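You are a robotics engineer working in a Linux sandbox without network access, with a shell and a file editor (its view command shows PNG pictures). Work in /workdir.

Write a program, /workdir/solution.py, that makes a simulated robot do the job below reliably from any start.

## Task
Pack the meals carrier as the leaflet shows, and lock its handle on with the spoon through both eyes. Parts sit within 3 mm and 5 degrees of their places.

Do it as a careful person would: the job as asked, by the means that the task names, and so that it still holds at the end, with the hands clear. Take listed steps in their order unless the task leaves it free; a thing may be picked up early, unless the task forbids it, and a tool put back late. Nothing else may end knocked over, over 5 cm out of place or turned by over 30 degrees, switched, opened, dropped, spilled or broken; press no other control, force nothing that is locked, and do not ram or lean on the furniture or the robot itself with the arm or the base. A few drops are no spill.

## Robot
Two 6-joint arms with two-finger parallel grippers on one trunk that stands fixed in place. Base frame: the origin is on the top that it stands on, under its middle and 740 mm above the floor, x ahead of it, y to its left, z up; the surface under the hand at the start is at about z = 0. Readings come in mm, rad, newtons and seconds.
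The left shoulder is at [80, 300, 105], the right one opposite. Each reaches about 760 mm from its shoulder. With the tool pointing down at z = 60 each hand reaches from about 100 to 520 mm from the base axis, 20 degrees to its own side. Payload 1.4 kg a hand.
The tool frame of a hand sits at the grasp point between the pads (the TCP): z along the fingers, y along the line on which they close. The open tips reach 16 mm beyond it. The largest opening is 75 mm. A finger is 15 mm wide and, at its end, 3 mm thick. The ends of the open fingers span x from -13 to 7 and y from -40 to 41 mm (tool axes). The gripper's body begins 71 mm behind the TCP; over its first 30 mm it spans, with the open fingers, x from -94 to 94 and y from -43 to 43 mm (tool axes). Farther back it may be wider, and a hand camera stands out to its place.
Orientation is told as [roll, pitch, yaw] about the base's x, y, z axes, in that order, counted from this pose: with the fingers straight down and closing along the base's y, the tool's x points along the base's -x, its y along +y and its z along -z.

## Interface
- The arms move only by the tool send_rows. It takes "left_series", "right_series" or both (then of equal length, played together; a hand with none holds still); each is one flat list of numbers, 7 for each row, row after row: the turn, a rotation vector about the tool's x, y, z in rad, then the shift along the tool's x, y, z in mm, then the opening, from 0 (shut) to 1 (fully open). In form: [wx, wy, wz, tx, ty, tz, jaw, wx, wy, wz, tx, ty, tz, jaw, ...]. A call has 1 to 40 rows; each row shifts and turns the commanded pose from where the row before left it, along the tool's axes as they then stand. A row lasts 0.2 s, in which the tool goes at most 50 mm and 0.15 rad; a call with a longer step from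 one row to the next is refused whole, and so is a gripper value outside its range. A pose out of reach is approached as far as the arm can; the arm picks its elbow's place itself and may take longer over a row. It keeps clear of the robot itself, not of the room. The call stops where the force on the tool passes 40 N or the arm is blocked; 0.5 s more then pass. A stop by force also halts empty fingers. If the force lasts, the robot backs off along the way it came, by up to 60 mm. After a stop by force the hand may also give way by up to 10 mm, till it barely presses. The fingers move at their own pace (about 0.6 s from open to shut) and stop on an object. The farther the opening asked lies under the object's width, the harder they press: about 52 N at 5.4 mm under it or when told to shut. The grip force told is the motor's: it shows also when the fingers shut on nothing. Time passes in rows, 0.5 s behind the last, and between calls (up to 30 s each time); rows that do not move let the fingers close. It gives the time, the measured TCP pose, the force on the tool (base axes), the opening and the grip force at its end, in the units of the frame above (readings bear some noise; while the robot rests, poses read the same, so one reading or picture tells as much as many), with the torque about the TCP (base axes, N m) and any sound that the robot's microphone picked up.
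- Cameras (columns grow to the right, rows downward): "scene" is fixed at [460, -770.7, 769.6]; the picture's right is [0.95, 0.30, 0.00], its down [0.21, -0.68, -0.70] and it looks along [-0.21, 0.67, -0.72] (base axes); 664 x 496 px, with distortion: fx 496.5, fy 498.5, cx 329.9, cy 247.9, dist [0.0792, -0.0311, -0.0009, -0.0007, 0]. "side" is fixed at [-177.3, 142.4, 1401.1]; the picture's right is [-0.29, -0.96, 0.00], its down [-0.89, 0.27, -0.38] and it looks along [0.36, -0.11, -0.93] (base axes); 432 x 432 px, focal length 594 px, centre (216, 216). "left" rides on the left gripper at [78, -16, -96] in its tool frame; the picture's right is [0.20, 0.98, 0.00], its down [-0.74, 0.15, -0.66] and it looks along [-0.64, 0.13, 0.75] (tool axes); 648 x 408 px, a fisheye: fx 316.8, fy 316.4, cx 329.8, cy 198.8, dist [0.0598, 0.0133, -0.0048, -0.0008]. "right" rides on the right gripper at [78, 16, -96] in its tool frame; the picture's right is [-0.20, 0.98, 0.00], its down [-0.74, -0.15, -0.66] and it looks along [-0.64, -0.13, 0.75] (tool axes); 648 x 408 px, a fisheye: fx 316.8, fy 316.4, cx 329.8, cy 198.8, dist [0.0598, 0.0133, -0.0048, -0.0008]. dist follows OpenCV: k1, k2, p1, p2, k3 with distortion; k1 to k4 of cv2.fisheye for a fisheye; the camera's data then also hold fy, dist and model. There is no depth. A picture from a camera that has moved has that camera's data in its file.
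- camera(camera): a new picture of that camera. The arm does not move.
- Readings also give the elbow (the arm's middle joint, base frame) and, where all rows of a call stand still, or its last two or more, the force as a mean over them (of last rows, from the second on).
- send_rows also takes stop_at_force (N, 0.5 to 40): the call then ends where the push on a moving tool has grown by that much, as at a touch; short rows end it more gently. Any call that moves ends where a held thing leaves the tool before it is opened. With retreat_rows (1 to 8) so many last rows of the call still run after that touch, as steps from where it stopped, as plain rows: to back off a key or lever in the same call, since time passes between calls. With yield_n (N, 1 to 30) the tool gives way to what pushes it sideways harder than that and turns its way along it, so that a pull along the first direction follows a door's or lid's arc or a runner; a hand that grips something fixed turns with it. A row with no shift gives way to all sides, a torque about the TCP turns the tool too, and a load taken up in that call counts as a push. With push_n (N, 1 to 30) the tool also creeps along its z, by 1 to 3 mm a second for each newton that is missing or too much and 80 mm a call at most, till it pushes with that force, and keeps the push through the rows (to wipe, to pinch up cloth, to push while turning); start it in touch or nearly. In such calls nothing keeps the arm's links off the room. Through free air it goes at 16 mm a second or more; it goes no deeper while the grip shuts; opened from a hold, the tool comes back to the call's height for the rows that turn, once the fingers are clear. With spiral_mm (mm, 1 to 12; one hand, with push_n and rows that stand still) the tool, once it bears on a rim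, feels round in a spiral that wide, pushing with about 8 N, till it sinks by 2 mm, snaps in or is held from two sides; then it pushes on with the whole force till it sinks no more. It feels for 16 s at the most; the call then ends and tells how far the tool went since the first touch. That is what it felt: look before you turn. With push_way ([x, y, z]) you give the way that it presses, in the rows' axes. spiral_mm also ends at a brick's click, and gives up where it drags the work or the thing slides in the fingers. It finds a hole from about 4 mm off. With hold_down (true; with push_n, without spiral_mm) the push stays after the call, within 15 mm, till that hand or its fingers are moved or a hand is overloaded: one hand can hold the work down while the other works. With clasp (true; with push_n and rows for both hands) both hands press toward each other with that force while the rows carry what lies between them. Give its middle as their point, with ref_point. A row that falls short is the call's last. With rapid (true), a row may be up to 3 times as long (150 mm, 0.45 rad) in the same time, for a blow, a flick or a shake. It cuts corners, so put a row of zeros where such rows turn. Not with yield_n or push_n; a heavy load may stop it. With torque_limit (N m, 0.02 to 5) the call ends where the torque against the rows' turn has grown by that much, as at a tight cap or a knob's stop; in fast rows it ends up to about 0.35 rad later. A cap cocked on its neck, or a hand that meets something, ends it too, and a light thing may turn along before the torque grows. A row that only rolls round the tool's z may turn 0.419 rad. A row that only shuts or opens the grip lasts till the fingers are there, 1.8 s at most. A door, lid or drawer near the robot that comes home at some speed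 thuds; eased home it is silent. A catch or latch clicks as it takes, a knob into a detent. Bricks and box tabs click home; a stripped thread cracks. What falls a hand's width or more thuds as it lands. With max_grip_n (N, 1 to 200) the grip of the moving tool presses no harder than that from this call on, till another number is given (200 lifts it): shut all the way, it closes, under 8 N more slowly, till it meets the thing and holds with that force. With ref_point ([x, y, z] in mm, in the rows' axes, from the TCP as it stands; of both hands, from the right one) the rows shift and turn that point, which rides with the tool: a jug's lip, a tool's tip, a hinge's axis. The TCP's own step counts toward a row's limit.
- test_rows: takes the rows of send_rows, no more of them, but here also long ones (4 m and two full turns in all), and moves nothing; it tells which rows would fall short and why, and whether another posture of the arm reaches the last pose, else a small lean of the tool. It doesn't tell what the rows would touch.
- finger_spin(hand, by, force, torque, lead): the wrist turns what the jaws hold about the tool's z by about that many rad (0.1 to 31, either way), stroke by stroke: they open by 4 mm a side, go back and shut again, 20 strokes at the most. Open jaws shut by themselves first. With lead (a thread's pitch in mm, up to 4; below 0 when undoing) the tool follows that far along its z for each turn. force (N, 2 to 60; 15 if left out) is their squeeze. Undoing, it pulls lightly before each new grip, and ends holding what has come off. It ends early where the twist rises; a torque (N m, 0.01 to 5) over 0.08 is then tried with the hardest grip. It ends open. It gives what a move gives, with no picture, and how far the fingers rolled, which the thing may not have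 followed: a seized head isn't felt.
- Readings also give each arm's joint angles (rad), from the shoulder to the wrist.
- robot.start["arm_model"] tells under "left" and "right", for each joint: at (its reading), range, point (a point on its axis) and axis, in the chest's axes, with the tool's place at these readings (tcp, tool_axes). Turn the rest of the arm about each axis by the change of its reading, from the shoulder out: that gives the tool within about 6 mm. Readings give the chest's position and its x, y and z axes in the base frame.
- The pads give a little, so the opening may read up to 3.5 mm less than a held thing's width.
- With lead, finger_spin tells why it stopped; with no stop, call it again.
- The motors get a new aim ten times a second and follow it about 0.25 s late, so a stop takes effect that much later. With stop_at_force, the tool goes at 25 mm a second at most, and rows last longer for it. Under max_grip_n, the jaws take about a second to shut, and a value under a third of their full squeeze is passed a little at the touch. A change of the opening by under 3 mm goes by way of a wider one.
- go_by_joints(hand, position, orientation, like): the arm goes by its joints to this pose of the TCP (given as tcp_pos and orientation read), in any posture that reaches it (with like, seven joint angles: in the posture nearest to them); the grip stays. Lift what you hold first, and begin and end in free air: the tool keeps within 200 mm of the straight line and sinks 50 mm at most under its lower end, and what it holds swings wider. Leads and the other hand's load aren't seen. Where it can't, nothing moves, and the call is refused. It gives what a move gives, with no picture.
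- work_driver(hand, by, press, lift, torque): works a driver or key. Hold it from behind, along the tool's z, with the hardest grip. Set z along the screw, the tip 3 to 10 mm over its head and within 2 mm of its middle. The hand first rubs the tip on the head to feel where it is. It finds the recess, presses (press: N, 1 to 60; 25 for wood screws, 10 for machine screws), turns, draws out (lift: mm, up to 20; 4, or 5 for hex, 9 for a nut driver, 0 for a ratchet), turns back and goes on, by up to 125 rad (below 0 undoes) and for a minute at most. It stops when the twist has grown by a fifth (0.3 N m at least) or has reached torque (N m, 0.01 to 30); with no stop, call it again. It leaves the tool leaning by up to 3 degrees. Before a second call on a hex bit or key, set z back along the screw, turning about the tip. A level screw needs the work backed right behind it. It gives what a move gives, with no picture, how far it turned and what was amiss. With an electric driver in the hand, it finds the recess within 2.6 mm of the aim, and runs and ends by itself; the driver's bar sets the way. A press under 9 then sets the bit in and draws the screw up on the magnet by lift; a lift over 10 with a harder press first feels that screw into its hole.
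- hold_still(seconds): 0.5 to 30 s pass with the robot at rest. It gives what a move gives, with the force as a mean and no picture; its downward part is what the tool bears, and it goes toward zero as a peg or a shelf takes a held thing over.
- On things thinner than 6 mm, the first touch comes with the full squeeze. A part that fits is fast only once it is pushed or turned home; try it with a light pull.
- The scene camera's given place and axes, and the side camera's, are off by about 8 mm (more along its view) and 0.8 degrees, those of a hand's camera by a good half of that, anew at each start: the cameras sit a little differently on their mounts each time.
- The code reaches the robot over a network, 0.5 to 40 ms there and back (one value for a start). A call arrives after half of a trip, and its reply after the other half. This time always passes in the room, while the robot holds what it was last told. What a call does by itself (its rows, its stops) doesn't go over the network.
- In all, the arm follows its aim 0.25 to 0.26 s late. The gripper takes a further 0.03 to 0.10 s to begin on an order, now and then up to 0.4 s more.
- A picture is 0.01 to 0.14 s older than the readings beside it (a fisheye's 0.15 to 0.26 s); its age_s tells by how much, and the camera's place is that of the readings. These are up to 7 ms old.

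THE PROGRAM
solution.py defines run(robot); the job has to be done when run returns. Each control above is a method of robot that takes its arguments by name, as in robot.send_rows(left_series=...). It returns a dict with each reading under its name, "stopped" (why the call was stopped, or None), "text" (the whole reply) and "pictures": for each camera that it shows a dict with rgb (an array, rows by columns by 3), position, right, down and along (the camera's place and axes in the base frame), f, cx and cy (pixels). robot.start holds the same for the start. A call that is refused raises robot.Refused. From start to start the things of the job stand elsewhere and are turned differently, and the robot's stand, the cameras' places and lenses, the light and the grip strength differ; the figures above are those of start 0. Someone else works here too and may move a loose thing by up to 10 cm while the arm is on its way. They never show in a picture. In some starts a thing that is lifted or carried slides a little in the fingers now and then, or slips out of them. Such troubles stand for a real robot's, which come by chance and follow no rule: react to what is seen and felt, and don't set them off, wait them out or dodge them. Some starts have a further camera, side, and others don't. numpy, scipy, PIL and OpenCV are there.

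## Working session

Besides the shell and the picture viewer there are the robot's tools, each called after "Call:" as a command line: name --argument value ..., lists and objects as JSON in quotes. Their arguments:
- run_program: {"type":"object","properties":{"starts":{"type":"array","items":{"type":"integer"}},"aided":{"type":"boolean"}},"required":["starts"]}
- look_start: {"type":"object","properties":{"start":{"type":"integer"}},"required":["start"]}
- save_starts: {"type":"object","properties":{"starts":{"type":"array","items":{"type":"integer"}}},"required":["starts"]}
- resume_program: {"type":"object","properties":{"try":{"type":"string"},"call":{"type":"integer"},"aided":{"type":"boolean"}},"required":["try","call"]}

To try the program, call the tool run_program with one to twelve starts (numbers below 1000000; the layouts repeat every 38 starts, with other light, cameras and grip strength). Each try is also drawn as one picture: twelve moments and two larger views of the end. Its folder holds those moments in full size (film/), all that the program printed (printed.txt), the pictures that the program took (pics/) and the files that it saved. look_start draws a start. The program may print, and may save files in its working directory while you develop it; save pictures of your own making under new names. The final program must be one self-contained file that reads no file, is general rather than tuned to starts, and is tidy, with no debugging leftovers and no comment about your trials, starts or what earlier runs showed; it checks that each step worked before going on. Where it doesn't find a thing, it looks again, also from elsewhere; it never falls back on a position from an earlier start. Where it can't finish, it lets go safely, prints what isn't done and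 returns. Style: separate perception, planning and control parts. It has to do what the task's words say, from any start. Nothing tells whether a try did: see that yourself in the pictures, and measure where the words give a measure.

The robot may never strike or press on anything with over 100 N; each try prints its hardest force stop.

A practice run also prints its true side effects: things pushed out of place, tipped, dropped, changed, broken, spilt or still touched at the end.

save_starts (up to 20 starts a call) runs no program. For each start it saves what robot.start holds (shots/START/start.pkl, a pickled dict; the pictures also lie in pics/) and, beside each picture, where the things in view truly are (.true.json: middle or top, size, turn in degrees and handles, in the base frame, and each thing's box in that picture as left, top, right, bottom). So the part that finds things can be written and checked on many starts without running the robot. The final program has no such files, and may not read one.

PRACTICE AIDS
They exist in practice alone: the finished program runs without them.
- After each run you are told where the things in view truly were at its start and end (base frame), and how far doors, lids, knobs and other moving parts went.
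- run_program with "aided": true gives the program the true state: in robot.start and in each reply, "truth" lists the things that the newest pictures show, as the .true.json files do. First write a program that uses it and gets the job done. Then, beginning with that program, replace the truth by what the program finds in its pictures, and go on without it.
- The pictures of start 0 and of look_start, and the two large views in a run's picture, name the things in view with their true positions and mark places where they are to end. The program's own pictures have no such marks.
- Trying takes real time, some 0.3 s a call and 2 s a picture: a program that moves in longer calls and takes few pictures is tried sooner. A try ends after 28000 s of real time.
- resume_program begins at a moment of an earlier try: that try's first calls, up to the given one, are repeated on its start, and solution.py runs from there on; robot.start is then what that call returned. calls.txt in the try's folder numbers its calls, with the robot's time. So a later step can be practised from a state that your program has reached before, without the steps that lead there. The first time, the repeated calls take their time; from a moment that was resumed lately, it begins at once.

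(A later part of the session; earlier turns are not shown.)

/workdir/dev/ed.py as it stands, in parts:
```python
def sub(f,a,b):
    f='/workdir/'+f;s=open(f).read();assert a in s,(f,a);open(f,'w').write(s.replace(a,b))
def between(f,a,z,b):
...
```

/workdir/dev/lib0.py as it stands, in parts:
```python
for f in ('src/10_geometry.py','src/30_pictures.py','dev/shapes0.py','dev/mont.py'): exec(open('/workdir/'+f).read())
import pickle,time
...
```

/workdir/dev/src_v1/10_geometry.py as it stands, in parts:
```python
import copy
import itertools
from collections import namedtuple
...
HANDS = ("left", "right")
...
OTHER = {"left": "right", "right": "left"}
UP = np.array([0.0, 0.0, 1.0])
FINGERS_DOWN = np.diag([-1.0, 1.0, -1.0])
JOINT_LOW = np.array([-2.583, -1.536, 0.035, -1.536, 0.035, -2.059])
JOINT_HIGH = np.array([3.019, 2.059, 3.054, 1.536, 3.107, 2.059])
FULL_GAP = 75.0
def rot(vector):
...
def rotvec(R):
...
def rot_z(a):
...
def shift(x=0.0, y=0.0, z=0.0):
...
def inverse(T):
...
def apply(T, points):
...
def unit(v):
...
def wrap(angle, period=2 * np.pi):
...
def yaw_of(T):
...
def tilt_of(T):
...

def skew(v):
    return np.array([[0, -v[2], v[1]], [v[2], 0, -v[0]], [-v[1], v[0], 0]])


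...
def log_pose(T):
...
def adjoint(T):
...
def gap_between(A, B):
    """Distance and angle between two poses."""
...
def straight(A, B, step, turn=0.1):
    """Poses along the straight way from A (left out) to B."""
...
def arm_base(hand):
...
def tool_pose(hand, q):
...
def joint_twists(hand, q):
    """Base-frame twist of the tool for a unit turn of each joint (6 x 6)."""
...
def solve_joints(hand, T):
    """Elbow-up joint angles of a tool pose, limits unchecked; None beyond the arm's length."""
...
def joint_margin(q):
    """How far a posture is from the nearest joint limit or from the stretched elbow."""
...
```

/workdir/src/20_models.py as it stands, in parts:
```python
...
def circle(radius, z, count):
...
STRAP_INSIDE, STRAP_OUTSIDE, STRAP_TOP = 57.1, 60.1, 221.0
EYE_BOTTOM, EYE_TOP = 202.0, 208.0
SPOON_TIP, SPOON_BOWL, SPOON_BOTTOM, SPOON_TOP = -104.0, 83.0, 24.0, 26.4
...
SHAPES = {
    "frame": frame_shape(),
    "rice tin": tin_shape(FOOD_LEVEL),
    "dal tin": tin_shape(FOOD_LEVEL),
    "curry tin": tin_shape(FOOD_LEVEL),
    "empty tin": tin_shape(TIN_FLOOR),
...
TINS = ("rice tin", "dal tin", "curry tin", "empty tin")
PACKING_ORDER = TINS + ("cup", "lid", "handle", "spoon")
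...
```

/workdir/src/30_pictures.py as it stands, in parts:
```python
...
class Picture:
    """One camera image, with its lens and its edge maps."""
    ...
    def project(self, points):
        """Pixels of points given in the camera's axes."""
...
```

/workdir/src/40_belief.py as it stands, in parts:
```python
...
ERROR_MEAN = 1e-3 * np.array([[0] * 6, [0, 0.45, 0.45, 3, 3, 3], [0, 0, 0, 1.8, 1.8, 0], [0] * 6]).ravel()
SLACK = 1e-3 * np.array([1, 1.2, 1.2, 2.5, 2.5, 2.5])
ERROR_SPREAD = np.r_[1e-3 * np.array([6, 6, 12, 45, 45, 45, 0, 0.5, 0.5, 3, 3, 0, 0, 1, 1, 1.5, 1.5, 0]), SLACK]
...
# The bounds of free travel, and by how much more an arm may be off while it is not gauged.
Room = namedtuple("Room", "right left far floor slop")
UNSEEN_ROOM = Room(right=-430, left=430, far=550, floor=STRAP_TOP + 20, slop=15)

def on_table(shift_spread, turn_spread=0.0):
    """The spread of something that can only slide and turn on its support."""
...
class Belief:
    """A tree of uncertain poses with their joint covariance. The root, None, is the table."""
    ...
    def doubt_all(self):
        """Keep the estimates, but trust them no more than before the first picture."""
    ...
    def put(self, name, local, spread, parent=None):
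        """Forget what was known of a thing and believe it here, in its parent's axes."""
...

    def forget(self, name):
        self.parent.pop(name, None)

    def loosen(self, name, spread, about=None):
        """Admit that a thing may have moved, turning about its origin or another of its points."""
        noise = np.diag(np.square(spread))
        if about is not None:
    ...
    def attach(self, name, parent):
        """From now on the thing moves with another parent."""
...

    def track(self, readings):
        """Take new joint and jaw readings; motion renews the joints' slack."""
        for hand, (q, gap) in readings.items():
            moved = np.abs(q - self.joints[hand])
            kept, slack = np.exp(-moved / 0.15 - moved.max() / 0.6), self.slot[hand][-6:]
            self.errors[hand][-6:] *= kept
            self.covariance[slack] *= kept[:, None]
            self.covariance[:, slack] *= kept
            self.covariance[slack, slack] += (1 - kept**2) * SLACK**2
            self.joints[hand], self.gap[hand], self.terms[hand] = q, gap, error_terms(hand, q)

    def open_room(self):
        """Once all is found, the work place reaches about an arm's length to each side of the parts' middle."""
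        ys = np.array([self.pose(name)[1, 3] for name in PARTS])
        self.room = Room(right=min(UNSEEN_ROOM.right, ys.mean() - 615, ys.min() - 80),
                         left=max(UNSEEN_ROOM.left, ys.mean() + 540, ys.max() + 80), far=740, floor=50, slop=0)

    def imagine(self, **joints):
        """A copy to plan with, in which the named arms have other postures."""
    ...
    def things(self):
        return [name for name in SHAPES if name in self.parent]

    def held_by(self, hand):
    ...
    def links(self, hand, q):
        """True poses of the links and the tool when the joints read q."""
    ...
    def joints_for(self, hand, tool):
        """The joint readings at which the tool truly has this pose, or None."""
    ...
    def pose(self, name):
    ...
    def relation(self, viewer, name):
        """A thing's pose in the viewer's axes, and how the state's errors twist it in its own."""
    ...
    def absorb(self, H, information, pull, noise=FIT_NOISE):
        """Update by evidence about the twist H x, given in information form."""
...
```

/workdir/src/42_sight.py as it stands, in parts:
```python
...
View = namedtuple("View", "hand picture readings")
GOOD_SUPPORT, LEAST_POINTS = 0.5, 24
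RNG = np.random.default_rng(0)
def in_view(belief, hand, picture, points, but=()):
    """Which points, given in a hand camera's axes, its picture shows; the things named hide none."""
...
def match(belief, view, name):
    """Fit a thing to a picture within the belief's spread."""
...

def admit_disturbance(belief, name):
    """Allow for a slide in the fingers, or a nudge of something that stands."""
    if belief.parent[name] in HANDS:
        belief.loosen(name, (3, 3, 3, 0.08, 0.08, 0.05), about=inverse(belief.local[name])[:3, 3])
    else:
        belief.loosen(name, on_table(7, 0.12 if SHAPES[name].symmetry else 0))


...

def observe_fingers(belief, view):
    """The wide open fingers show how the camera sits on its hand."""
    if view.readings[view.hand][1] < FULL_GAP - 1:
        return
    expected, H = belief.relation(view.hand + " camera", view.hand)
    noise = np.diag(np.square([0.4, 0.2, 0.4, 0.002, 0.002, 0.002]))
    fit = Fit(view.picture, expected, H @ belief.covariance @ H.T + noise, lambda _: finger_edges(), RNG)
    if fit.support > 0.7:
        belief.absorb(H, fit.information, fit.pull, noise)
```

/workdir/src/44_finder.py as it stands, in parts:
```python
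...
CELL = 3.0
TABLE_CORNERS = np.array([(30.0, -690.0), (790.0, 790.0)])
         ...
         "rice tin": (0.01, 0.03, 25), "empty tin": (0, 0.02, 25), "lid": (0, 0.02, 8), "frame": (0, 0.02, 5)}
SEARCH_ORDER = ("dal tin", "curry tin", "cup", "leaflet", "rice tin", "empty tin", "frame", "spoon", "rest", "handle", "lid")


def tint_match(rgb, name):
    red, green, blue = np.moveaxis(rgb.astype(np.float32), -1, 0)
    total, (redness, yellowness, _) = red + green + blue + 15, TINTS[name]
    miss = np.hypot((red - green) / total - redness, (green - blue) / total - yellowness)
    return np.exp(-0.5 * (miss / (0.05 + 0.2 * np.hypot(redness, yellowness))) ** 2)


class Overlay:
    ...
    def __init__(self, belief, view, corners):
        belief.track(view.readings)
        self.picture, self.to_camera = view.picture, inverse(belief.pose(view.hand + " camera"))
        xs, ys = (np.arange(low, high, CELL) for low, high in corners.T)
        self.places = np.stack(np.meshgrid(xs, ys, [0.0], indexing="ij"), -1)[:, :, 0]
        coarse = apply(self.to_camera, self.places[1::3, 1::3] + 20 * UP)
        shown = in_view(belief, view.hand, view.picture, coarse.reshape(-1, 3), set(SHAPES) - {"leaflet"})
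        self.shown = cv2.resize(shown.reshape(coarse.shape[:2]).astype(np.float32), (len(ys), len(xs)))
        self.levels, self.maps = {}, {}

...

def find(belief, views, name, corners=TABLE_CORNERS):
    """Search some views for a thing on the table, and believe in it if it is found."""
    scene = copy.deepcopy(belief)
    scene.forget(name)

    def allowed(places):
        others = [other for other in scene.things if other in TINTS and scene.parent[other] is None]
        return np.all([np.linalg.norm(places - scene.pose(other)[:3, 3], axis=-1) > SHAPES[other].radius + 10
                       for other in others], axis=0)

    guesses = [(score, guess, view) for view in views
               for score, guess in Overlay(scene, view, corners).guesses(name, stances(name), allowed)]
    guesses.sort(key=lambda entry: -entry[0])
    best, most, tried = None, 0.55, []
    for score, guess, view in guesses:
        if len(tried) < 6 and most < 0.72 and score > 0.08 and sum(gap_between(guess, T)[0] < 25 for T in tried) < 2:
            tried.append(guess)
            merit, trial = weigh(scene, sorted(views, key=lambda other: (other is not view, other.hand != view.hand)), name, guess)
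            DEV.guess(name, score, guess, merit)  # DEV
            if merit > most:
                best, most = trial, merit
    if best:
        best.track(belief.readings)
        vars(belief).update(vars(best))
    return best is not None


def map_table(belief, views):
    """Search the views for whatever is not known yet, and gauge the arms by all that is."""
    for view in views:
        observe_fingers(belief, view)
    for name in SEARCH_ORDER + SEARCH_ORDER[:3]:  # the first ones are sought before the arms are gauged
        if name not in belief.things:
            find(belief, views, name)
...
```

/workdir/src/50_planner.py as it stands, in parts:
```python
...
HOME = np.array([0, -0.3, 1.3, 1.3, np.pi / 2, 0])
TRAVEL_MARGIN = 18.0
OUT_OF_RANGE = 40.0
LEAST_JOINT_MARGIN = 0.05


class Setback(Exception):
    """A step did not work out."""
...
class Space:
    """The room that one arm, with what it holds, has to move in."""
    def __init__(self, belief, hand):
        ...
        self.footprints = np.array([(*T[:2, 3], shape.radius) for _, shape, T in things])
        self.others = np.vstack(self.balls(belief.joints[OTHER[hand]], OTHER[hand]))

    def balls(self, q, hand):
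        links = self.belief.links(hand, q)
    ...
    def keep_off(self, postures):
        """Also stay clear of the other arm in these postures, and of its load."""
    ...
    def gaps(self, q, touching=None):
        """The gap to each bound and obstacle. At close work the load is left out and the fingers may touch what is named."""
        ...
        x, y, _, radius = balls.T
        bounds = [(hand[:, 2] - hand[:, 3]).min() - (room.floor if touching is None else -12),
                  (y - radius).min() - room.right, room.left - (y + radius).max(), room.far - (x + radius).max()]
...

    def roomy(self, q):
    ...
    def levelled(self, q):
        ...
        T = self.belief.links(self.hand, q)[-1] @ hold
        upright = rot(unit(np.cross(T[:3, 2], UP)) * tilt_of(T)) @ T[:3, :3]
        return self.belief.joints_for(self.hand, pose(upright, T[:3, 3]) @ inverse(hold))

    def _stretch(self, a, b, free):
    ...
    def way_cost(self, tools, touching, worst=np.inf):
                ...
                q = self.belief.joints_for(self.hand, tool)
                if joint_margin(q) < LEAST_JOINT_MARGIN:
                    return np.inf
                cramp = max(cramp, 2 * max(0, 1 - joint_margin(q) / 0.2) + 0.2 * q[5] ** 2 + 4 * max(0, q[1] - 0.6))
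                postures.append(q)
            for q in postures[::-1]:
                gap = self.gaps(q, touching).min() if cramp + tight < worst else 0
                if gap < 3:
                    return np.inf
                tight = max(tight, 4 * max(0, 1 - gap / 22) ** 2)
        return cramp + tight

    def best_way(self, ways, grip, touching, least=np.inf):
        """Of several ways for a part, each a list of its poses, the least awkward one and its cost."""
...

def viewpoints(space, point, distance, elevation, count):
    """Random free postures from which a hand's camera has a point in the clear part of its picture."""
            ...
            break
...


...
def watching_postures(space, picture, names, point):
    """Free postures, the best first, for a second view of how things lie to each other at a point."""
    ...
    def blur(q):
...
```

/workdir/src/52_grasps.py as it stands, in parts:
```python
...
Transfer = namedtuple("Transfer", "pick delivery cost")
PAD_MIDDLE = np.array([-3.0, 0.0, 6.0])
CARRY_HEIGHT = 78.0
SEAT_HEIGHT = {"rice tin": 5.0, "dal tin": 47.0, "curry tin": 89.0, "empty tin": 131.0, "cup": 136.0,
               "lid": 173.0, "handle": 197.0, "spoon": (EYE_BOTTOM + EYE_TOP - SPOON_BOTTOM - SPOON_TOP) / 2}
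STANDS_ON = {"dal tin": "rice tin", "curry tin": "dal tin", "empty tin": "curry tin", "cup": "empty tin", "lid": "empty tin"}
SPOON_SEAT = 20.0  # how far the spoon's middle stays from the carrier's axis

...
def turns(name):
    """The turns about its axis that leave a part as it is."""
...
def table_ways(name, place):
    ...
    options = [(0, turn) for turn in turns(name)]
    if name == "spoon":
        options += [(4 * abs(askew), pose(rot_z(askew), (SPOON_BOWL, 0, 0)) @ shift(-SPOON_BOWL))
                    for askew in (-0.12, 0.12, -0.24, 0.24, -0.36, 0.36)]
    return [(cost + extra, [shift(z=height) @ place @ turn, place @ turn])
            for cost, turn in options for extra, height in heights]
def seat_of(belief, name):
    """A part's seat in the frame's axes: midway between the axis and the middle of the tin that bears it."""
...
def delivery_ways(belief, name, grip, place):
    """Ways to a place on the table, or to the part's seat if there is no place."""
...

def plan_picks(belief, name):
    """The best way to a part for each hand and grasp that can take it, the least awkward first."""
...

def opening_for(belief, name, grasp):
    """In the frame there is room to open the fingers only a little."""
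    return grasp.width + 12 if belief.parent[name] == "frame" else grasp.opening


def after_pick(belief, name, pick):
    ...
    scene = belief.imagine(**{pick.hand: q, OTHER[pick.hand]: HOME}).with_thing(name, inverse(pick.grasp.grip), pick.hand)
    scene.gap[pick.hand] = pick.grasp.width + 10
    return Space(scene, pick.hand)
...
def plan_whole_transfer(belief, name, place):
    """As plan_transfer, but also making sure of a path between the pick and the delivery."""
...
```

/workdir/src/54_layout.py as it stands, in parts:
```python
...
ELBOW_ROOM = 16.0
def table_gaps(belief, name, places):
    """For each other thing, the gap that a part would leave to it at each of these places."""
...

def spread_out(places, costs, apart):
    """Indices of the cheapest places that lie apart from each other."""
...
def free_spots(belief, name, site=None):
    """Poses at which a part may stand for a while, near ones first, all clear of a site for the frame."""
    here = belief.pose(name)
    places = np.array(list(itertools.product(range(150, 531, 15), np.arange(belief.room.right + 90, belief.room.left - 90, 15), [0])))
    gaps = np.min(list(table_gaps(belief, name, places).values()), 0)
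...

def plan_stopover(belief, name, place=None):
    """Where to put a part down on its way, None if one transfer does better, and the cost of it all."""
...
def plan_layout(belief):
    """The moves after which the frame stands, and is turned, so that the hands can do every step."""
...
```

```bash
cd /workdir/dev && export OMP_NUM_THREADS=1 OPENBLAS_NUM_THREADS=1 && cp -r ../src src_v2 && python - <<'E'
from ed import *
# ---- belief
f='src/40_belief.py'
sub(f,'SLACK = 1e-3 * np.array([1, 1.2, 1.2, 2.5, 2.5, 2.5])','SLACK = 1e-3 * np.array([2, 2.2, 2.2, 4, 4, 4])')
sub(f,'''Room = namedtuple("Room", "right left far floor slop")
UNSEEN_ROOM = Room(right=-430, left=430, far=550, floor=STRAP_TOP + 20, slop=15)''','''Room = namedtuple("Room", "right left far slop")
UNSEEN_ROOM = Room(right=-430, left=430, far=550, slop=20)''')
sub(f,'far=740, floor=50, slop=0','far=740, slop=0')
sub(f,'''    def forget(self, name):
        self.parent.pop(name, None)
''','''    def forget(self, name):
        """Count a thing as missing; its last pose on the table stays as a hint."""
        if name in self.things:
            self.local[name] = self.pose(name)
            del self.parent[name]
''')
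sub(f,'''    def track(self, readings):''','''    def stand(self, name, height):
        """Take it that a thing stands upright at this height in its parent's axes."""
        T, H = self.relation(self.parent[name], name)
        information = np.diag([0, 0, 1e2, 1e6, 1e6, 0])
        self.absorb(H, information, information @ log_pose(inverse(T) @ upright(T, height)), 0)

    def track(self, readings):''')
sub(f,'''        return [name for name in SHAPES if name in self.parent]
''','''        return [name for name in SHAPES if self.parent.get(name, name) in (None, *self.parent)]

    @property
    def missing(self):
        return [name for name in SHAPES if name not in self.parent]
''')
sub('src/10_geometry.py','''def skew(v):''','''def upright(T, height):
    return pose(rot_z(yaw_of(T)), (*T[:2, 3], height))


def skew(v):''')
# ---- sight
f='src/42_sight.py'
between(f,'def admit_disturbance','def observe_fingers','''def admit_disturbance(belief, name, size=1.0):
    """Allow for a slide in the fingers, a shift in the frame or a nudge on the table."""
    turn = 0.1 if SHAPES[name].symmetry else 0
    if belief.parent[name] in HANDS:
        belief.loosen(name, size * np.array([3, 3, 3, 0.08, 0.08, 0.05]), about=inverse(belief.local[name])[:3, 3])
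    elif belief.parent[name] == "frame":
        belief.loosen(name, size * np.array([4, 4, 4, 0.07, 0.07, turn]))
    else:
        belief.loosen(name, size * np.array(on_table(6, turn)))


def observe(belief, view, name):
    """Update the belief by a thing's edges: True if seen, False if missing, None if the picture can't tell."""
    (fit, H), disturbance = match(belief, view, name), 0
    if len(fit.points) < LEAST_POINTS:
        return None
    for size, enough in ((1.0, 0.88), (2.5, 0.68)):
        if fit.support < enough:
            doubt = copy.deepcopy(belief)
            admit_disturbance(doubt, name, size)
            wider, _ = match(doubt, view, name)
            if wider.support > max(fit.support, GOOD_SUPPORT) + 0.1:
                fit, disturbance = wider, size
    DEV.fit(belief, view, name, fit, disturbance)  # DEV
    if fit.support < GOOD_SUPPORT:
        plain = len(fit.points) > 0.35 * len(SHAPES[name].points) and np.linalg.norm(fit.expected[:3, 3]) < 500
        return False if plain else None
    admit_disturbance(belief, name, disturbance)
    belief.absorb(H, fit.information, fit.pull)
    return True


''')
# ---- finder
f='src/44_finder.py'
sub(f,'''SEARCH_ORDER = ("dal tin", "curry tin", "cup", "leaflet", "rice tin", "empty tin", "frame", "spoon", "rest", "handle", "lid")
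''','''SEARCH_ORDER = ("dal tin", "curry tin", "cup", "leaflet", "handle", "spoon", "rest", "frame", "lid", "empty tin", "rice tin")
SURE, LIKELY = 0.72, 0.55  # merits of a find


def grid(corners, cell, height=0.0):
    xs, ys = (np.arange(low, high, cell) for low, high in corners.T)
    return np.stack(np.meshgrid(xs, ys, [height], indexing="ij"), -1)[:, :, 0]
''')
sub(f,'''        xs, ys = (np.arange(low, high, CELL) for low, high in corners.T)
        self.places = np.stack(np.meshgrid(xs, ys, [0.0], indexing="ij"), -1)[:, :, 0]
        coarse = apply(self.to_camera, self.places[1::3, 1::3] + 20 * UP)
        shown = in_view(belief, view.hand, view.picture, coarse.reshape(-1, 3), set(SHAPES) - {"leaflet"})
        self.shown = cv2.resize(shown.reshape(coarse.shape[:2]).astype(np.float32), (len(ys), len(xs)))
''','''        self.places = grid(corners, CELL)
        shown = table_in_view(belief, view.hand, view.picture, self.places[1::3, 1::3] + 20 * UP)
        self.shown = cv2.resize(shown, self.places.shape[1::-1])
''')
sub(f,'''def tint_match(''','''def table_in_view(belief, hand, picture, places):
    """Which places of a grid a picture shows, were there no parts on the table."""
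    points = apply(inverse(belief.pose(hand + " camera")), places).reshape(-1, 3)
    shown = in_view(belief, hand, picture, points, set(SHAPES) - {"leaflet"})
    return shown.reshape(places.shape[:2]).astype(np.float32)


def tint_match(''')
sub(f,'def find(belief, views, name, corners=TABLE_CORNERS):','def find(belief, views, name, corners, most):')
sub(f,'''"""Search some views for a thing on the table, and believe in it if it is found."""
    scene = copy.deepcopy(belief)
    scene.forget(name)
''','''"""Search some views for a missing thing on the table, and believe in it if a place has enough merit."""
    scene = copy.deepcopy(belief)
''')
sub(f,'best, most, tried = None, 0.55, []','best, tried = None, []')
sub(f,'most < 0.72','most < SURE')
sub(f,'''    return best is not None
''','')
between(f,'def map_table',None,'''def find_missing(belief, views, corners, merits=(SURE, LIKELY)):
    """Sure finds come first: they gauge the arms, and no look-alike can take their places."""
    for merit, name in itertools.product(merits, SEARCH_ORDER):
        if name in belief.missing:
            find(belief, views, name, corners, merit)


def gauge(belief, views):
    """The first finds were linearised far from the truth: weigh all their evidence anew."""
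    readings, verdicts = belief.readings, {}
    belief.doubt_all()
    for view in views:
        belief.track(view.readings)
        observe_fingers(belief, view)
        for name in SEARCH_ORDER:
            seen = observe(belief, view, name) if name in belief.things else None
            verdicts[name] = verdicts.get(name) if seen is None else seen
    belief.track(readings)
    for name, seen in verdicts.items():
        if not seen:
            belief.forget(name)
''')
# ---- planner
f='src/50_planner.py'
sub(f,'LEAST_JOINT_MARGIN = 0.05\n','LEAST_JOINT_MARGIN = 0.02\n')
sub(f,'''        self.others = np.vstack(self.balls(belief.joints[OTHER[hand]], OTHER[hand]))
''','''        self.others = np.vstack(self.balls(belief.joints[OTHER[hand]], OTHER[hand]))
        self.floor = (STRAP_TOP if "frame" in belief.missing else 50) + belief.room.slop  # of free travel
''')
sub(f,'(room.floor if','(self.floor if')
sub(f,'''        upright = rot(unit(np.cross(T[:3, 2], UP)) * tilt_of(T)) @ T[:3, :3]
        return self.belief.joints_for(self.hand, pose(upright, T[:3, 3]) @ inverse(hold))
''','''        level = rot(unit(np.cross(T[:3, 2], UP)) * tilt_of(T)) @ T[:3, :3]
        return self.belief.joints_for(self.hand, pose(level, T[:3, 3]) @ inverse(hold))

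    def way_up(self):
        """Postures that take the gripper's body straight up to the height of free travel, the wrist kept as it is."""
        postures = [self.belief.joints[self.hand]]
        while self.gaps(postures[-1])[0] < TRAVEL_MARGIN and postures[-1][2] > 0.6 and len(postures) < 40:
            body = apply(tool_pose(self.hand, postures[-1]), (-20, 0, -90))
            rates = (adjoint(pose(p=-body)) @ joint_twists(self.hand, postures[-1]))[:3, :3]
            postures.append(postures[-1] + np.r_[np.linalg.solve(rates, 8 * UP), 0, 0, 0])
        return postures
''')
sub(f,'''                if joint_margin(q) < LEAST_JOINT_MARGIN:
                    return np.inf
                cramp = max(cramp, 2 * max(0, 1 - joint_margin(q) / 0.2) + 0.2 * q[5] ** 2 + 4 * max(0, q[1] - 0.6))
''','''                margin = joint_margin(q)
                if margin < LEAST_JOINT_MARGIN:
                    return np.inf
                cramp = max(cramp, np.interp(margin, (0, 0.06, 0.2), (7, 1.4, 0)) + 0.2 * q[5] ** 2 + 4 * max(0, q[1] - 0.6))
''')
sub(f,'''                if gap < 3:
                    return np.inf
                tight = max(tight, 4 * max(0, 1 - gap / 22) ** 2)
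''','''                if gap < 0.5:
                    return np.inf
                tight = max(tight, np.interp(gap, (0, 4, 12, 22), (7, 2.7, 0.8, 0)))
''')
sub(f,'''def viewpoints(''','''def coverage(belief, hand, picture, places):
    """How well a hand's camera would show a thing at each place of a grid."""
    eye = belief.pose(hand + " camera")[:3, 3]
    whole = np.clip(2.5 * cv2.blur(table_in_view(belief, hand, picture, places), (5, 5)) - 1.5, 0, 1) ** 2
    return whole * np.minimum(1.5, 400 * eye[2] / np.sum((places - eye) ** 2, -1))


def lookout(space, picture, places, covered):
    """A free posture from which a hand's camera adds most to the cover of the places within reach."""
    reach = np.min([np.linalg.norm(places - arm_base(hand), axis=-1) for hand in HANDS], 0)
    weights = np.interp(reach, (450, 650), (1, 0.05))
    best, least = HOME, np.inf
    for count in range(900):
        q, spread = (HOME, 1.0) if count < 650 else (best, 0.2)
        q = q + spread * RNG.uniform(-1, 1, 6) * (1.2, 0.7, 0.7, 0.3, 1.1, 2.0)
        if abs(q[4] - np.pi / 2) < 1.15 and space.roomy(q):
            cover = coverage(space.belief.imagine(**{space.hand: q}), space.hand, picture, places)
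            lack = np.sum(weights / (0.4 + covered + cover))
            if lack < least:
                best, least = q, lack
    return best


def viewpoints(''')
# ---- grasps
f='src/52_grasps.py'
sub(f,'''PAD_MIDDLE =''','''# Coming from start, a point of the moving thing has to be within the tolerance at pose before it goes on to beyond.
Gate = namedtuple("Gate", "start pose beyond point tolerance")
PAD_MIDDLE =''')
sub(f,'''SPOON_SEAT = 20.0''','''SPOON_PLAY = (EYE_TOP - EYE_BOTTOM - SPOON_TOP + SPOON_BOTTOM) / 2
SPOON_SEAT = 20.0''')
sub(f,'''def plan_picks(''','''def gate(end, way, before, tolerance, past=0.0, point=(0, 0, 0)):
    """A gate on a straight way, so far before its end."""
    start, at, beyond = (pose(p=way * distance) @ end for distance in (-before - 12, -before, past))
    return Gate(start, at, beyond, np.array(point, float), tolerance)


def passages(name, stops, base):
    """The gates on a part's way to the table or into the frame, in groups that one viewpoint can watch."""
    end = stops[-1]
    if base is None:
        return [[gate(end, -UP, 8, 2.5, PRESS)]]
    if name == "spoon":
        way, tip = -end[:3, 0], (SPOON_TIP, 0, SPOON_TOP)
        near, far = (x + 4 - SPOON_TIP - SPOON_SEAT for x in (STRAP_OUTSIDE, -STRAP_INSIDE))
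        return [[gate(end, way, near, 0.7, 20 - near, tip)], [gate(end, way, far, 0.7, 0, tip)]]
    if name in TINS:
        return [[gate(stops[1], unit((stops[1] - stops[0])[:3, 3]), 36, 1.8), gate(end, -UP, 8, 0.7, PRESS)]]
    over_straps = STRAP_TOP + 3 - end[2, 3]
    if name == "lid":
        return [[gate(end, -UP, over_straps, 1.4, -36), gate(end, -UP, 7, 0.7, PRESS)]]
    return [[gate(end, -UP, over_straps if name == "handle" else 3, 0.7, PRESS)]]


def seat_error(belief, name):
    """How far a part that was let go in the frame is from its seat, as a share of what may be."""
    T, seat = belief.local[name], seat_of(belief, name)
    if name == "spoon":
        seat = shift(z=-SPOON_PLAY) @ turns("frame")[int(T[0, 0] < 0)] @ seat
    miss, turn = (T - seat)[:3, 3], wrap(yaw_of(T), np.pi) if SHAPES[name].symmetry else 0
    return max(np.linalg.norm(miss) / 3, abs(miss[2]) / 2.5, tilt_of(T) / 0.045, abs(turn) / 0.085)


def plan_picks(''')
sub(f,'CARRY_HEIGHT = 78.0\n','CARRY_HEIGHT = 78.0\nPRESS = 1.5  # how far a part is sent beyond what it is to stand on\n')
sub(f,'''def opening_for(belief, name, grasp):
    """In the frame there is room to open the fingers only a little."""
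    return grasp.width + 12 if belief.parent[name] == "frame" else grasp.opening
''','''def leeway(name):
    """By how much the fingers open to let go of a part. Inside its tin the cup leaves little room."""
    return 9 if name == "cup" else 18


def opening_for(belief, name, grasp):
    return grasp.width + leeway(name) if belief.parent[name] == "frame" else grasp.opening
''')
sub(f,'pick.grasp.width + 10','pick.grasp.width + leeway(name)')
open('/workdir/'+f,'a').write('''

def plan_delivery(belief, name, place):
    """The best way, and its cost, for a part as it now sits in the fingers."""
    hand, grip = belief.parent[name], inverse(belief.local[name])
    scene = belief.imagine(**{OTHER[hand]: HOME})
    scene.gap[hand] += leeway(name)
    return Space(scene, hand).best_way(delivery_ways(belief, name, grip, place), grip, [])
''')
f='src/54_layout.py'
sub(f,'''    here = belief.pose(name)
    places = np.array(list(itertools.product(range(150''','''    if name == "spoon":
        return [belief.pose("rest") @ turn for turn in turns("rest")]
    here = belief.pose(name)
    places = np.array(list(itertools.product(range(150''')
sub(f,'''def plan_stopover(''','''def parking_spot(belief, name):
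    """Where a part that is in the fingers can be put down with ease."""
    spots = free_spots(belief, name)
    costs = [plan_delivery(belief, name, spot)[1] + 0.05 * k for k, spot in enumerate(spots)]
    if min(costs, default=np.inf) == np.inf:
        raise Setback(f"there is no place to put the {name} down")
    return spots[np.argmin(costs)]


def plan_stopover(''')
E
cat > ../src/60_control.py <<'E'
# =============================================================================
# Control: one arm
# =============================================================================

FAST, STEADY, GENTLE = 45.0, 18.0, 9.0  # mm a row
COARSE, FINE = 14.0, 4.0  # mm a checked step
ROWS_PER_CALL = 40
BLOCKED = 4.0  # mm by which a step may fall short
TRIM_LIMIT = np.array([12, 12, 12, 0.06, 0.06, 0.06])
STIFFNESS = 1000.0 * np.array([80, 80, 80, 10, 10, 10])  # N mm / rad
WEIGHT = {"frame": 2.4, "rice tin": 2.2, "dal tin": 2.2, "curry tin": 2.2, "empty tin": 0.7,
          "cup": 0.5, "lid": 0.8, "handle": 0.7, "spoon": 0.3}  # N


def read_arms(reply):
    """Joint angles and jaw opening of both arms. The angles are taken from the tool's pose, which reads finer."""
    readings = {}
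    for hand in HANDS:
        R = Rotation.from_euler("xyz", reply[hand + "_orientation"]).as_matrix() @ FINGERS_DOWN
        q = solve_joints(hand, pose(R, reply[hand + "_tcp_pos"]))
        if q is None:
            q = np.delete(reply[hand + "_joint angles"], 2)
        readings[hand] = q, reply[hand + "_finger_gap"]
    return readings


class Arm:
    """Sends an arm along postures and keeps the belief up with its readings."""

    def __init__(self, robot, belief, hand):
        self.robot, self.belief, self.hand = robot, belief, hand
        self.bearing = False  # whether the part in the fingers hangs on the arm
        self.opening = FULL_GAP
        self.trail = []  # the postures by which the hand has come into a tight place
        self._start_over()

    def _start_over(self):
        self.posture = self.aim = self.belief.joints[self.hand]  # as last wanted, and as commanded for that
        self.command = tool_pose(self.hand, self.aim)  # where the rows sent so far have led
        self.trim = np.zeros(6)  # the shift and turn commanded on top of a posture, against friction
        self.anchored = False

    @property
    def tool(self):
        return self.belief.pose(self.hand)

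    @property
    def wanted(self):
        return self.belief.links(self.hand, self.posture)[-1]

    def _take(self, reply):
        self.belief.track(read_arms(reply))
        DEV.reply(self, reply)  # DEV
        trouble = reply["stopped"] or next((key for key in reply if "out of reach" in key), None)
        if trouble:
            self._start_over()
            raise Setback(f"the {self.hand} arm stopped: {trouble}")

    def _send(self, aims):
        series = []
        for self.aim in aims:
            step = inverse(self.command) @ tool_pose(self.hand, self.aim)
            turn, move = Rotation.from_matrix(step[:3, :3]).as_rotvec().round(4), step[:3, 3].round(1)  # as the robot rounds
            self.command = self.command @ pose(rot(turn), move)
            series += [*turn.tolist(), *move.tolist(), self.opening / FULL_GAP]
        try:
            reply = self.robot.send_rows(**{self.hand + "_series": series})
        except self.robot.Refused as refusal:
            self._start_over()
            raise Setback(f"the {self.hand} arm refused a move: {refusal}") from refusal
        self._take(reply)

    def anchor(self):
        """Rows are relative: set the commanded pose outright if a stop has left it unknown. For free air only."""
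        if not self.anchored:
            angles = Rotation.from_matrix(self.command[:3, :3] @ FINGERS_DOWN).as_euler("xyz")
            with contextlib.suppress(self.robot.Refused):
                self._take(self.robot.go_by_joints(hand=self.hand, position=self.command[:3, 3].tolist(),
                                                   orientation=angles.tolist(), like=np.insert(self.aim, 2, 0).tolist()))
                self.anchored = True

    def _sag(self, q):
        """How far the soft joints give under the load."""
        load = self.belief.held_by(self.hand)
        if not (load and self.bearing):
            return np.zeros(6)
        centre, weight = apply(tool_pose(self.hand, q) @ self.belief.local[load], (0, 0, 20)), -WEIGHT[load] * UP
        return np.r_[weight, np.cross(centre, weight)] @ joint_twists(self.hand, q) / STIFFNESS

    def _aim_for(self, q):
        T = tool_pose(self.hand, q - self._sag(q))
        trimmed = solve_joints(self.hand, pose(rot(self.trim[3:]) @ T[:3, :3], T[:3, 3] + self.trim[:3]))
        return np.clip(q if trimmed is None else trimmed, JOINT_LOW + 0.004, JOINT_HIGH - 0.004)

    def follow(self, postures, pace=FAST, rest=2):
        """Go through closely spaced postures, easing in and out."""
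        aims = np.array([self.aim] + [self._aim_for(q) for q in postures])
        tools = [tool_pose(self.hand, aim) for aim in aims]
        steps = np.array([gap_between(a, b) for a, b in zip(tools, tools[1:])])
        progress = np.r_[0, np.cumsum((steps / (pace, pace * 0.003)).max(1) + 1e-9)]
        for count in range(1, ROWS_PER_CALL - rest + 1):
            speeds = np.minimum(1, np.minimum(np.arange(count) + 1, count - np.arange(count)) / 3)
            if speeds.sum() >= progress[-1]:
                marks = np.cumsum(speeds) / speeds.sum() * progress[-1]
                self.posture = postures[-1]
                self._send([*np.transpose([np.interp(marks, progress, joint) for joint in aims.T]), *[aims[-1]] * rest])
                return
        self.follow(postures[:len(postures) // 2], pace, 0)
        self.follow(postures[len(postures) // 2:], pace, rest)

    def _posture_for(self, tool):
        q = self.belief.joints_for(self.hand, tool)
        if joint_margin(q) < -0.01:
            raise Setback(f"the {self.hand} arm can't reach that far")
        return q

    def advance(self, tool, point=(0, 0, 0), step=COARSE, steer=True):
        """Go straight to a true tool pose in short steps, checking where a point that rides with the tool has got to.

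        Steering trims the command by each miss. Where the hand or its load may touch, that would build up force.
        """
        way = unit(apply(tool, point) - apply(self.wanted, point))
        for count, T in enumerate(straight(self.wanted, tool, step)):
            self.follow([self._posture_for(T)], STEADY if steer else GENTLE, rest=1)
            miss, turn = apply(T, point) - apply(self.tool, point), rotvec(T[:3, :3] @ self.tool[:3, :3].T)
            DEV.step(self, miss, way, turn, step, steer, count)  # DEV
            if miss @ way > BLOCKED * (1 if not steer else 2 if count else 4):
                self.trim = np.zeros(6) if steer else self.trim
                raise Setback(f"something is in the way of the {self.hand} hand")
            if steer:
                turn *= np.linalg.norm(turn) > (0.016 if count and step == FINE else 0.008)
                change = np.r_[miss - np.cross(turn, T[:3, :3] @ point), turn]
                self.trim = np.clip(self.trim + 0.8 * change, -TRIM_LIMIT, TRIM_LIMIT)

    def mark(self):
        self.trail.append(self.posture)

    def withdraw(self, marks=None):
        """Go back out along the trail, all the way or by so many marks."""
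        for _ in self.trail[:marks]:
            self.advance(self.belief.links(self.hand, self.trail.pop())[-1])

    def bear(self, bearing):
        """Take up the weight of the part in the fingers, or leave it to what the part stands on."""
        self.bearing = bearing
        self.follow([self.posture], GENTLE, rest=0)

    def set_opening(self, gap):
        self.opening = float(np.clip(gap, 0, FULL_GAP))
        self._send([self.aim] * 3)
        return self.belief.gap[self.hand]
E
cat > ../src/70_job.py <<'E'
# =============================================================================
# Control: looking, picking and delivering with both arms
# =============================================================================


class Crew:
    """The two arms with their cameras. Every step is checked, and raises a Setback if it has not worked."""

    def __init__(self, robot):
        self.robot = robot
        self.belief = Belief(read_arms(robot.start))
        self.arms = {hand: Arm(robot, self.belief, hand) for hand in HANDS}
        self.lens = Picture(robot.start["pictures"]["left"])  # to foresee what a picture will show

    def travel(self, hand, q):
        arm = self.arms[hand]
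        if np.abs(q - arm.posture).max() > 0.01:
            path = Space(self.belief, hand).path(q)
            arm.trim = np.zeros(6)
            arm.follow(path)
        if q is HOME:
            arm.anchor()

    def go_home(self, hand):
        self.travel(hand, HOME)
        if self.arms[hand].opening < FULL_GAP:
            self.arms[hand].set_opening(FULL_GAP)

    # ---- looking ----

    def snap(self, hand):
        reply = self.robot.camera(camera=hand)
        return View(hand, Picture(reply["pictures"][hand]), self.belief.readings)

    def check(self, hands, names, others=()):
        """Look with these hands. The named things have to show where they are believed to be, the others not to be gone."""
        belief, verdicts = self.belief, {name: [] for name in (*names, *others)}
        for name in names:
            admit_disturbance(belief, name, 0.12)
        for hand in hands:
            view = self.snap(hand)
            for name in verdicts:
                verdicts[name].append(observe(belief, view, name))
        for name, seen in verdicts.items():
            if not any(seen) and (name in names or False in seen and belief.parent[name] is None):
                if False in seen and belief.parent[name] is None:
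                    belief.forget(name)
                raise Setback(f"the {name} does not show where it should be")

    def neighbours(self, T):
        belief = self.belief
        return [name for name in belief.things if belief.parent[name] is None and gap_between(belief.pose(name), T)[0] < 280]

    def scan(self, corners, rounds):
        """Look over a region for what is missing, from ever new places, so many a round; gives the views."""
        belief, places, covered, views = self.belief, grid(corners, 22, 25), 0, []
        hands = [hand for hand in HANDS if not belief.held_by(hand)]
        for hand in hands:
            self.arms[hand].follow(Space(belief, hand).way_up(), rest=0)
        for hand in hands:
            self.go_home(hand)
            views.append(self.snap(hand))
            observe_fingers(belief, views[-1])
            covered += coverage(belief, hand, self.lens, places)
        for count in rounds:
            for hand in hands * count:
                self.travel(hand, lookout(Space(belief, hand), self.lens, places, covered))
                views.append(self.snap(hand))
                covered += coverage(belief, hand, self.lens, places)
            find_missing(belief, views, corners, (SURE, LIKELY))
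            if not belief.missing:
                break
        return views

    def search(self):
        """Find what is missing: from where the hands are, then around its last place, then all over the table."""
        belief = self.belief
        if belief.room == UNSEEN_ROOM:
            gauge(belief, self.scan(TABLE_CORNERS, (5, 3)))
        else:
            last = np.array([belief.local[name][:2, 3] for name in belief.missing])
            corners = np.array([last.min(0) - 220, last.max(0) + 220])
            find_missing(belief, [self.snap(hand) for hand in HANDS], corners, (SURE - 0.08,))
            for region, rounds in ((corners, (1, 2)), (TABLE_CORNERS, (5,))):
                if belief.missing:
                    self.scan(region, rounds)
        DEV.found(self)  # DEV
        if belief.missing:
            raise Setback("not found: " + ", ".join(belief.missing))
        if belief.room == UNSEEN_ROOM:
            belief.open_room()

    def watch(self, hand, scene, names, point, postures=()):
        """Bring a free hand's camera to where it shows things in a coming scene, clear of the other arm's postures."""
        space = Space(scene, hand)
        space.keep_off(postures)
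        for q in watching_postures(space, self.lens, names, point)[:4]:
            try:
                path = Space(self.belief, hand).path(q)
            except Setback:
                continue
            self.arms[hand].follow(path)
            return

    # ---- handling ----

    def _bring(self, hand, base, T, point=(0, 0, 0), **manner):
        """Advance till the part in the fingers, or else the tool, has this pose in a thing's axes."""
        grip = self.belief.relation(self.belief.held_by(hand) or hand, hand)[0]
        self.arms[hand].advance(self.belief.pose(base) @ T @ grip, apply(inverse(grip), point), **manner)

    def _line_up(self, hand, base, gate, look):
        """Creep up to a gate until the pictures show that it is met."""
        way = unit((gate.pose - gate.start)[:3, 3])
        for attempt in range(5):
            self._bring(hand, base, gate.start, gate.point)
            self._bring(hand, base, gate.pose, gate.point, step=FINE)
            look()
            T = self.belief.relation(base, self.belief.held_by(hand) or hand)[0]
            miss = apply(T, gate.point) - apply(gate.pose, gate.point)
            DEV.gate(miss, gap_between(T, gate.pose)[1])  # DEV
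            if (np.linalg.norm(np.cross(miss, way)) < gate.tolerance * (1 + 0.2 * attempt)
                    and abs(miss @ way) < 2.5 and gap_between(T, gate.pose)[1] < 0.02 + 0.012 * gate.tolerance):
                return
        raise Setback(f"the {hand} hand does not come into line")

    def pick(self, name, place):
        """Take a part so that it can be brought to a place, or to its seat."""
        belief = self.belief
        hand, grasp, way, _ = plan_whole_transfer(belief, name, place).pick
        arm, planned = self.arms[hand], belief.pose(name)
        stops = [inverse(planned) @ T @ grasp.grip for T in way]
        self.go_home(OTHER[hand])
        arm.opening = belief.gap[hand] = opening_for(belief, name, grasp)
        self.travel(hand, belief.joints_for(hand, planned @ stops[0]))
        self.check([hand], [name], self.neighbours(planned))
        if np.greater(gap_between(planned, belief.pose(name)), (10, 0.12)).any():
            raise Setback(f"the {name} has moved")
        for T in stops[:-1]:
            self._bring(hand, name, T)
            arm.mark()
        approach = gate(stops[-1], unit((stops[-1] - stops[-2])[:3, 3]), 0, 1.4)
        self._line_up(hand, name, approach, lambda: self.check([hand], [name]))
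        arm.set_opening(grasp.width + 6)
        gap = arm.set_opening(0)
        DEV.note("%s grip %.1f" % (hand, gap))  # DEV
        if abs(gap - grasp.width) > 5:
            arm.set_opening(max(gap, grasp.width) + leeway(name))
            admit_disturbance(belief, name)
            raise Setback(f"the fingers did not close on the {name}")
        belief.attach(name, hand)
        admit_disturbance(belief, name, 0.7)
        arm.bear(True)
        arm.withdraw()
        self.check([hand], [name])

    def deliver(self, name, place):
        """Bring the part in the fingers to a place on the table, or to its seat, and let go of it there."""
        belief, hand = self.belief, self.belief.parent[name]
        arm, base, grip = self.arms[hand], "frame" if place is None else None, inverse(belief.local[name])
        way, _ = plan_delivery(belief, name, place)
        DEV.note("cost %.1f" % _)  # DEV
        if way is None or not (base or is_free(belief, name, place)):
            raise Setback(f"there is no way for the {name} as it is held")
        names = [name, base] if base else [name]
        others = self.neighbours(place) if base is None else [STANDS_ON[name]] if name in STANDS_ON else []
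        look = functools.partial(self.check, (hand, OTHER[hand]), names, others)
        stops = [inverse(belief.pose(base)) @ T for T in way]
        postures = [belief.joints_for(hand, T @ grip) for a, b in zip(way[:1] + way, way) for T in straight(a, b, 35)]
        self.go_home(OTHER[hand])
        self.travel(hand, postures[0])
        for gates in passages(name, stops, base):
            T = belief.pose(base) @ gates[-1].pose
            scene = belief.imagine(**{hand: belief.joints_for(hand, T @ grip)})
            self.watch(OTHER[hand], scene, names, apply(T, gates[-1].point), postures)
            if not arm.trail:
                look()
                self._bring(hand, base, stops[0])
            for gate in gates:
                arm.mark()
                self._line_up(hand, base, gate, look)
                self._bring(hand, base, gate.beyond, gate.point, step=10, steer=False)
        look()
        DEV.note("held " + ps(belief.relation(base, name)[0]))  # DEV
        if gap_between(belief.relation(base, name)[0], stops[-1])[0] > (2.8 if base else 6):
            raise Setback(f"the {name} has not gone home")
        self.let_go(name, base)
        arm.advance(straight(arm.wanted, belief.links(hand, arm.trail[-1])[-1], 20)[0], step=FINE)
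        arm.withdraw(1)
        look()
        arm.withdraw()

    def let_go(self, name, base):
        belief, hand = self.belief, self.belief.parent[name]
        self.arms[hand].bear(False)
        belief.attach(name, base)
        belief.loosen(name, (2, 2, 3, 0.04, 0.04, 0.03))
        if base is None:
            belief.stand(name, 0)
        self.arms[hand].set_opening(belief.gap[hand] + leeway(name))

    def recover(self):
        """After a setback: find out what the fingers still hold, and get the hands out of tight places."""
        belief = self.belief
        for hand, arm in self.arms.items():
            name = belief.held_by(hand)
            if name and arm.set_opening(0) < 1 and not observe(belief, self.snap(hand), name):
                self._note_fall(name)
                arm.set_opening(18)
            arm.withdraw()

    def _note_fall(self, name):
        """A part that has left the fingers above its seat is expected there, any other has to be sought."""
        belief = self.belief
        belief.forget(name)
        if name in SEAT_HEIGHT and "frame" in belief.things:
            T = inverse(belief.pose("frame")) @ belief.local[name]
            if np.linalg.norm(T[:2, 3]) < (45 if name == "spoon" else 20):
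                belief.put(name, upright(T, SEAT_HEIGHT[name]), np.zeros(6), "frame")
                admit_disturbance(belief, name)

    def inspect(self, name):
        """Look at a part in the frame with each hand in turn."""
        belief = self.belief
        admit_disturbance(belief, name, 0.5)
        verdicts = []
        for hand in HANDS:
            self.go_home(OTHER[hand])
            self.watch(hand, belief, [name, "frame"], apply(belief.pose(name), 20 * UP))
            view = self.snap(hand)
            observe(belief, view, "frame")
            verdicts.append(observe(belief, view, name))
        if not any(verdicts):
            belief.forget(name)
            raise Setback(f"the {name} is not in the frame")


# =============================================================================
# The job
# =============================================================================

PATIENCE = 10  # setbacks without a part being packed


class Job:
    """Packs part after part, and starts from what it then sees after each setback."""

    def __init__(self, robot):
        self.crew = Crew(robot)
        self.belief = self.crew.belief
        self.to_pack = list(PACKING_ORDER)
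        self.moves = []  # each a part with its place on the table, or with None for its seat
        self.setbacks = self.deliveries = 0

    @property
    def load(self):
        return self.belief.held_by("left") or self.belief.held_by("right")

    def work(self):
        while self.to_pack and self.setbacks < PATIENCE:
            try:
                self._step()
            except Setback as setback:
                print("Setback:", setback)
                self.setbacks += 1
                self.moves = self.moves[:1] if self.load else []

    def _step(self):
        belief, crew, due = self.belief, self.crew, self.to_pack[0]
        DEV.checkpoint(self)  # DEV
        crew.recover()
        if belief.missing:
            self.moves = self.moves[:1] if self.load else []
            crew.search()
        if belief.parent[due] == "frame":
            crew.inspect(due)
            if self._accept(due):
                return
        self._plan()
        name, place = self.moves[0]
        DEV.errand(name, place)  # DEV
        if not self.load:
            self.deliveries = 0
            crew.pick(name, place)
        self.deliveries += 1
        crew.deliver(name, place)
        del self.moves[0]
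        if place is None and not self._accept(name):
            raise Setback(f"the {name} does not sit right")

    def _plan(self):
        belief, due = self.belief, self.to_pack[0]
        if self.load and self.deliveries >= 3:
            self.moves = [(self.load, parking_spot(belief, self.load))]
        if not self.moves and "frame" not in belief.parent.values():
            self.moves = plan_layout(belief)
        if not self.moves:
            self.moves = [(due, plan_stopover(belief, due)[0])]

    def _accept(self, name):
        """Count a part as packed if it sits well within the tolerance, or after setbacks just within it."""
        DEV.seated(self, name)  # DEV
        seated = seat_error(self.belief, name) < min(1.0, 0.75 + 0.08 * self.setbacks)
        if seated:
            self.to_pack.remove(name)
            self.setbacks = 0
        return seated

    def finish(self):
        """Put down what is still held, take the hands away and tell what is left undone."""
        crew = self.crew
        for _ in range(3):
            with contextlib.suppress(Setback):
                crew.recover()
                if self.load:
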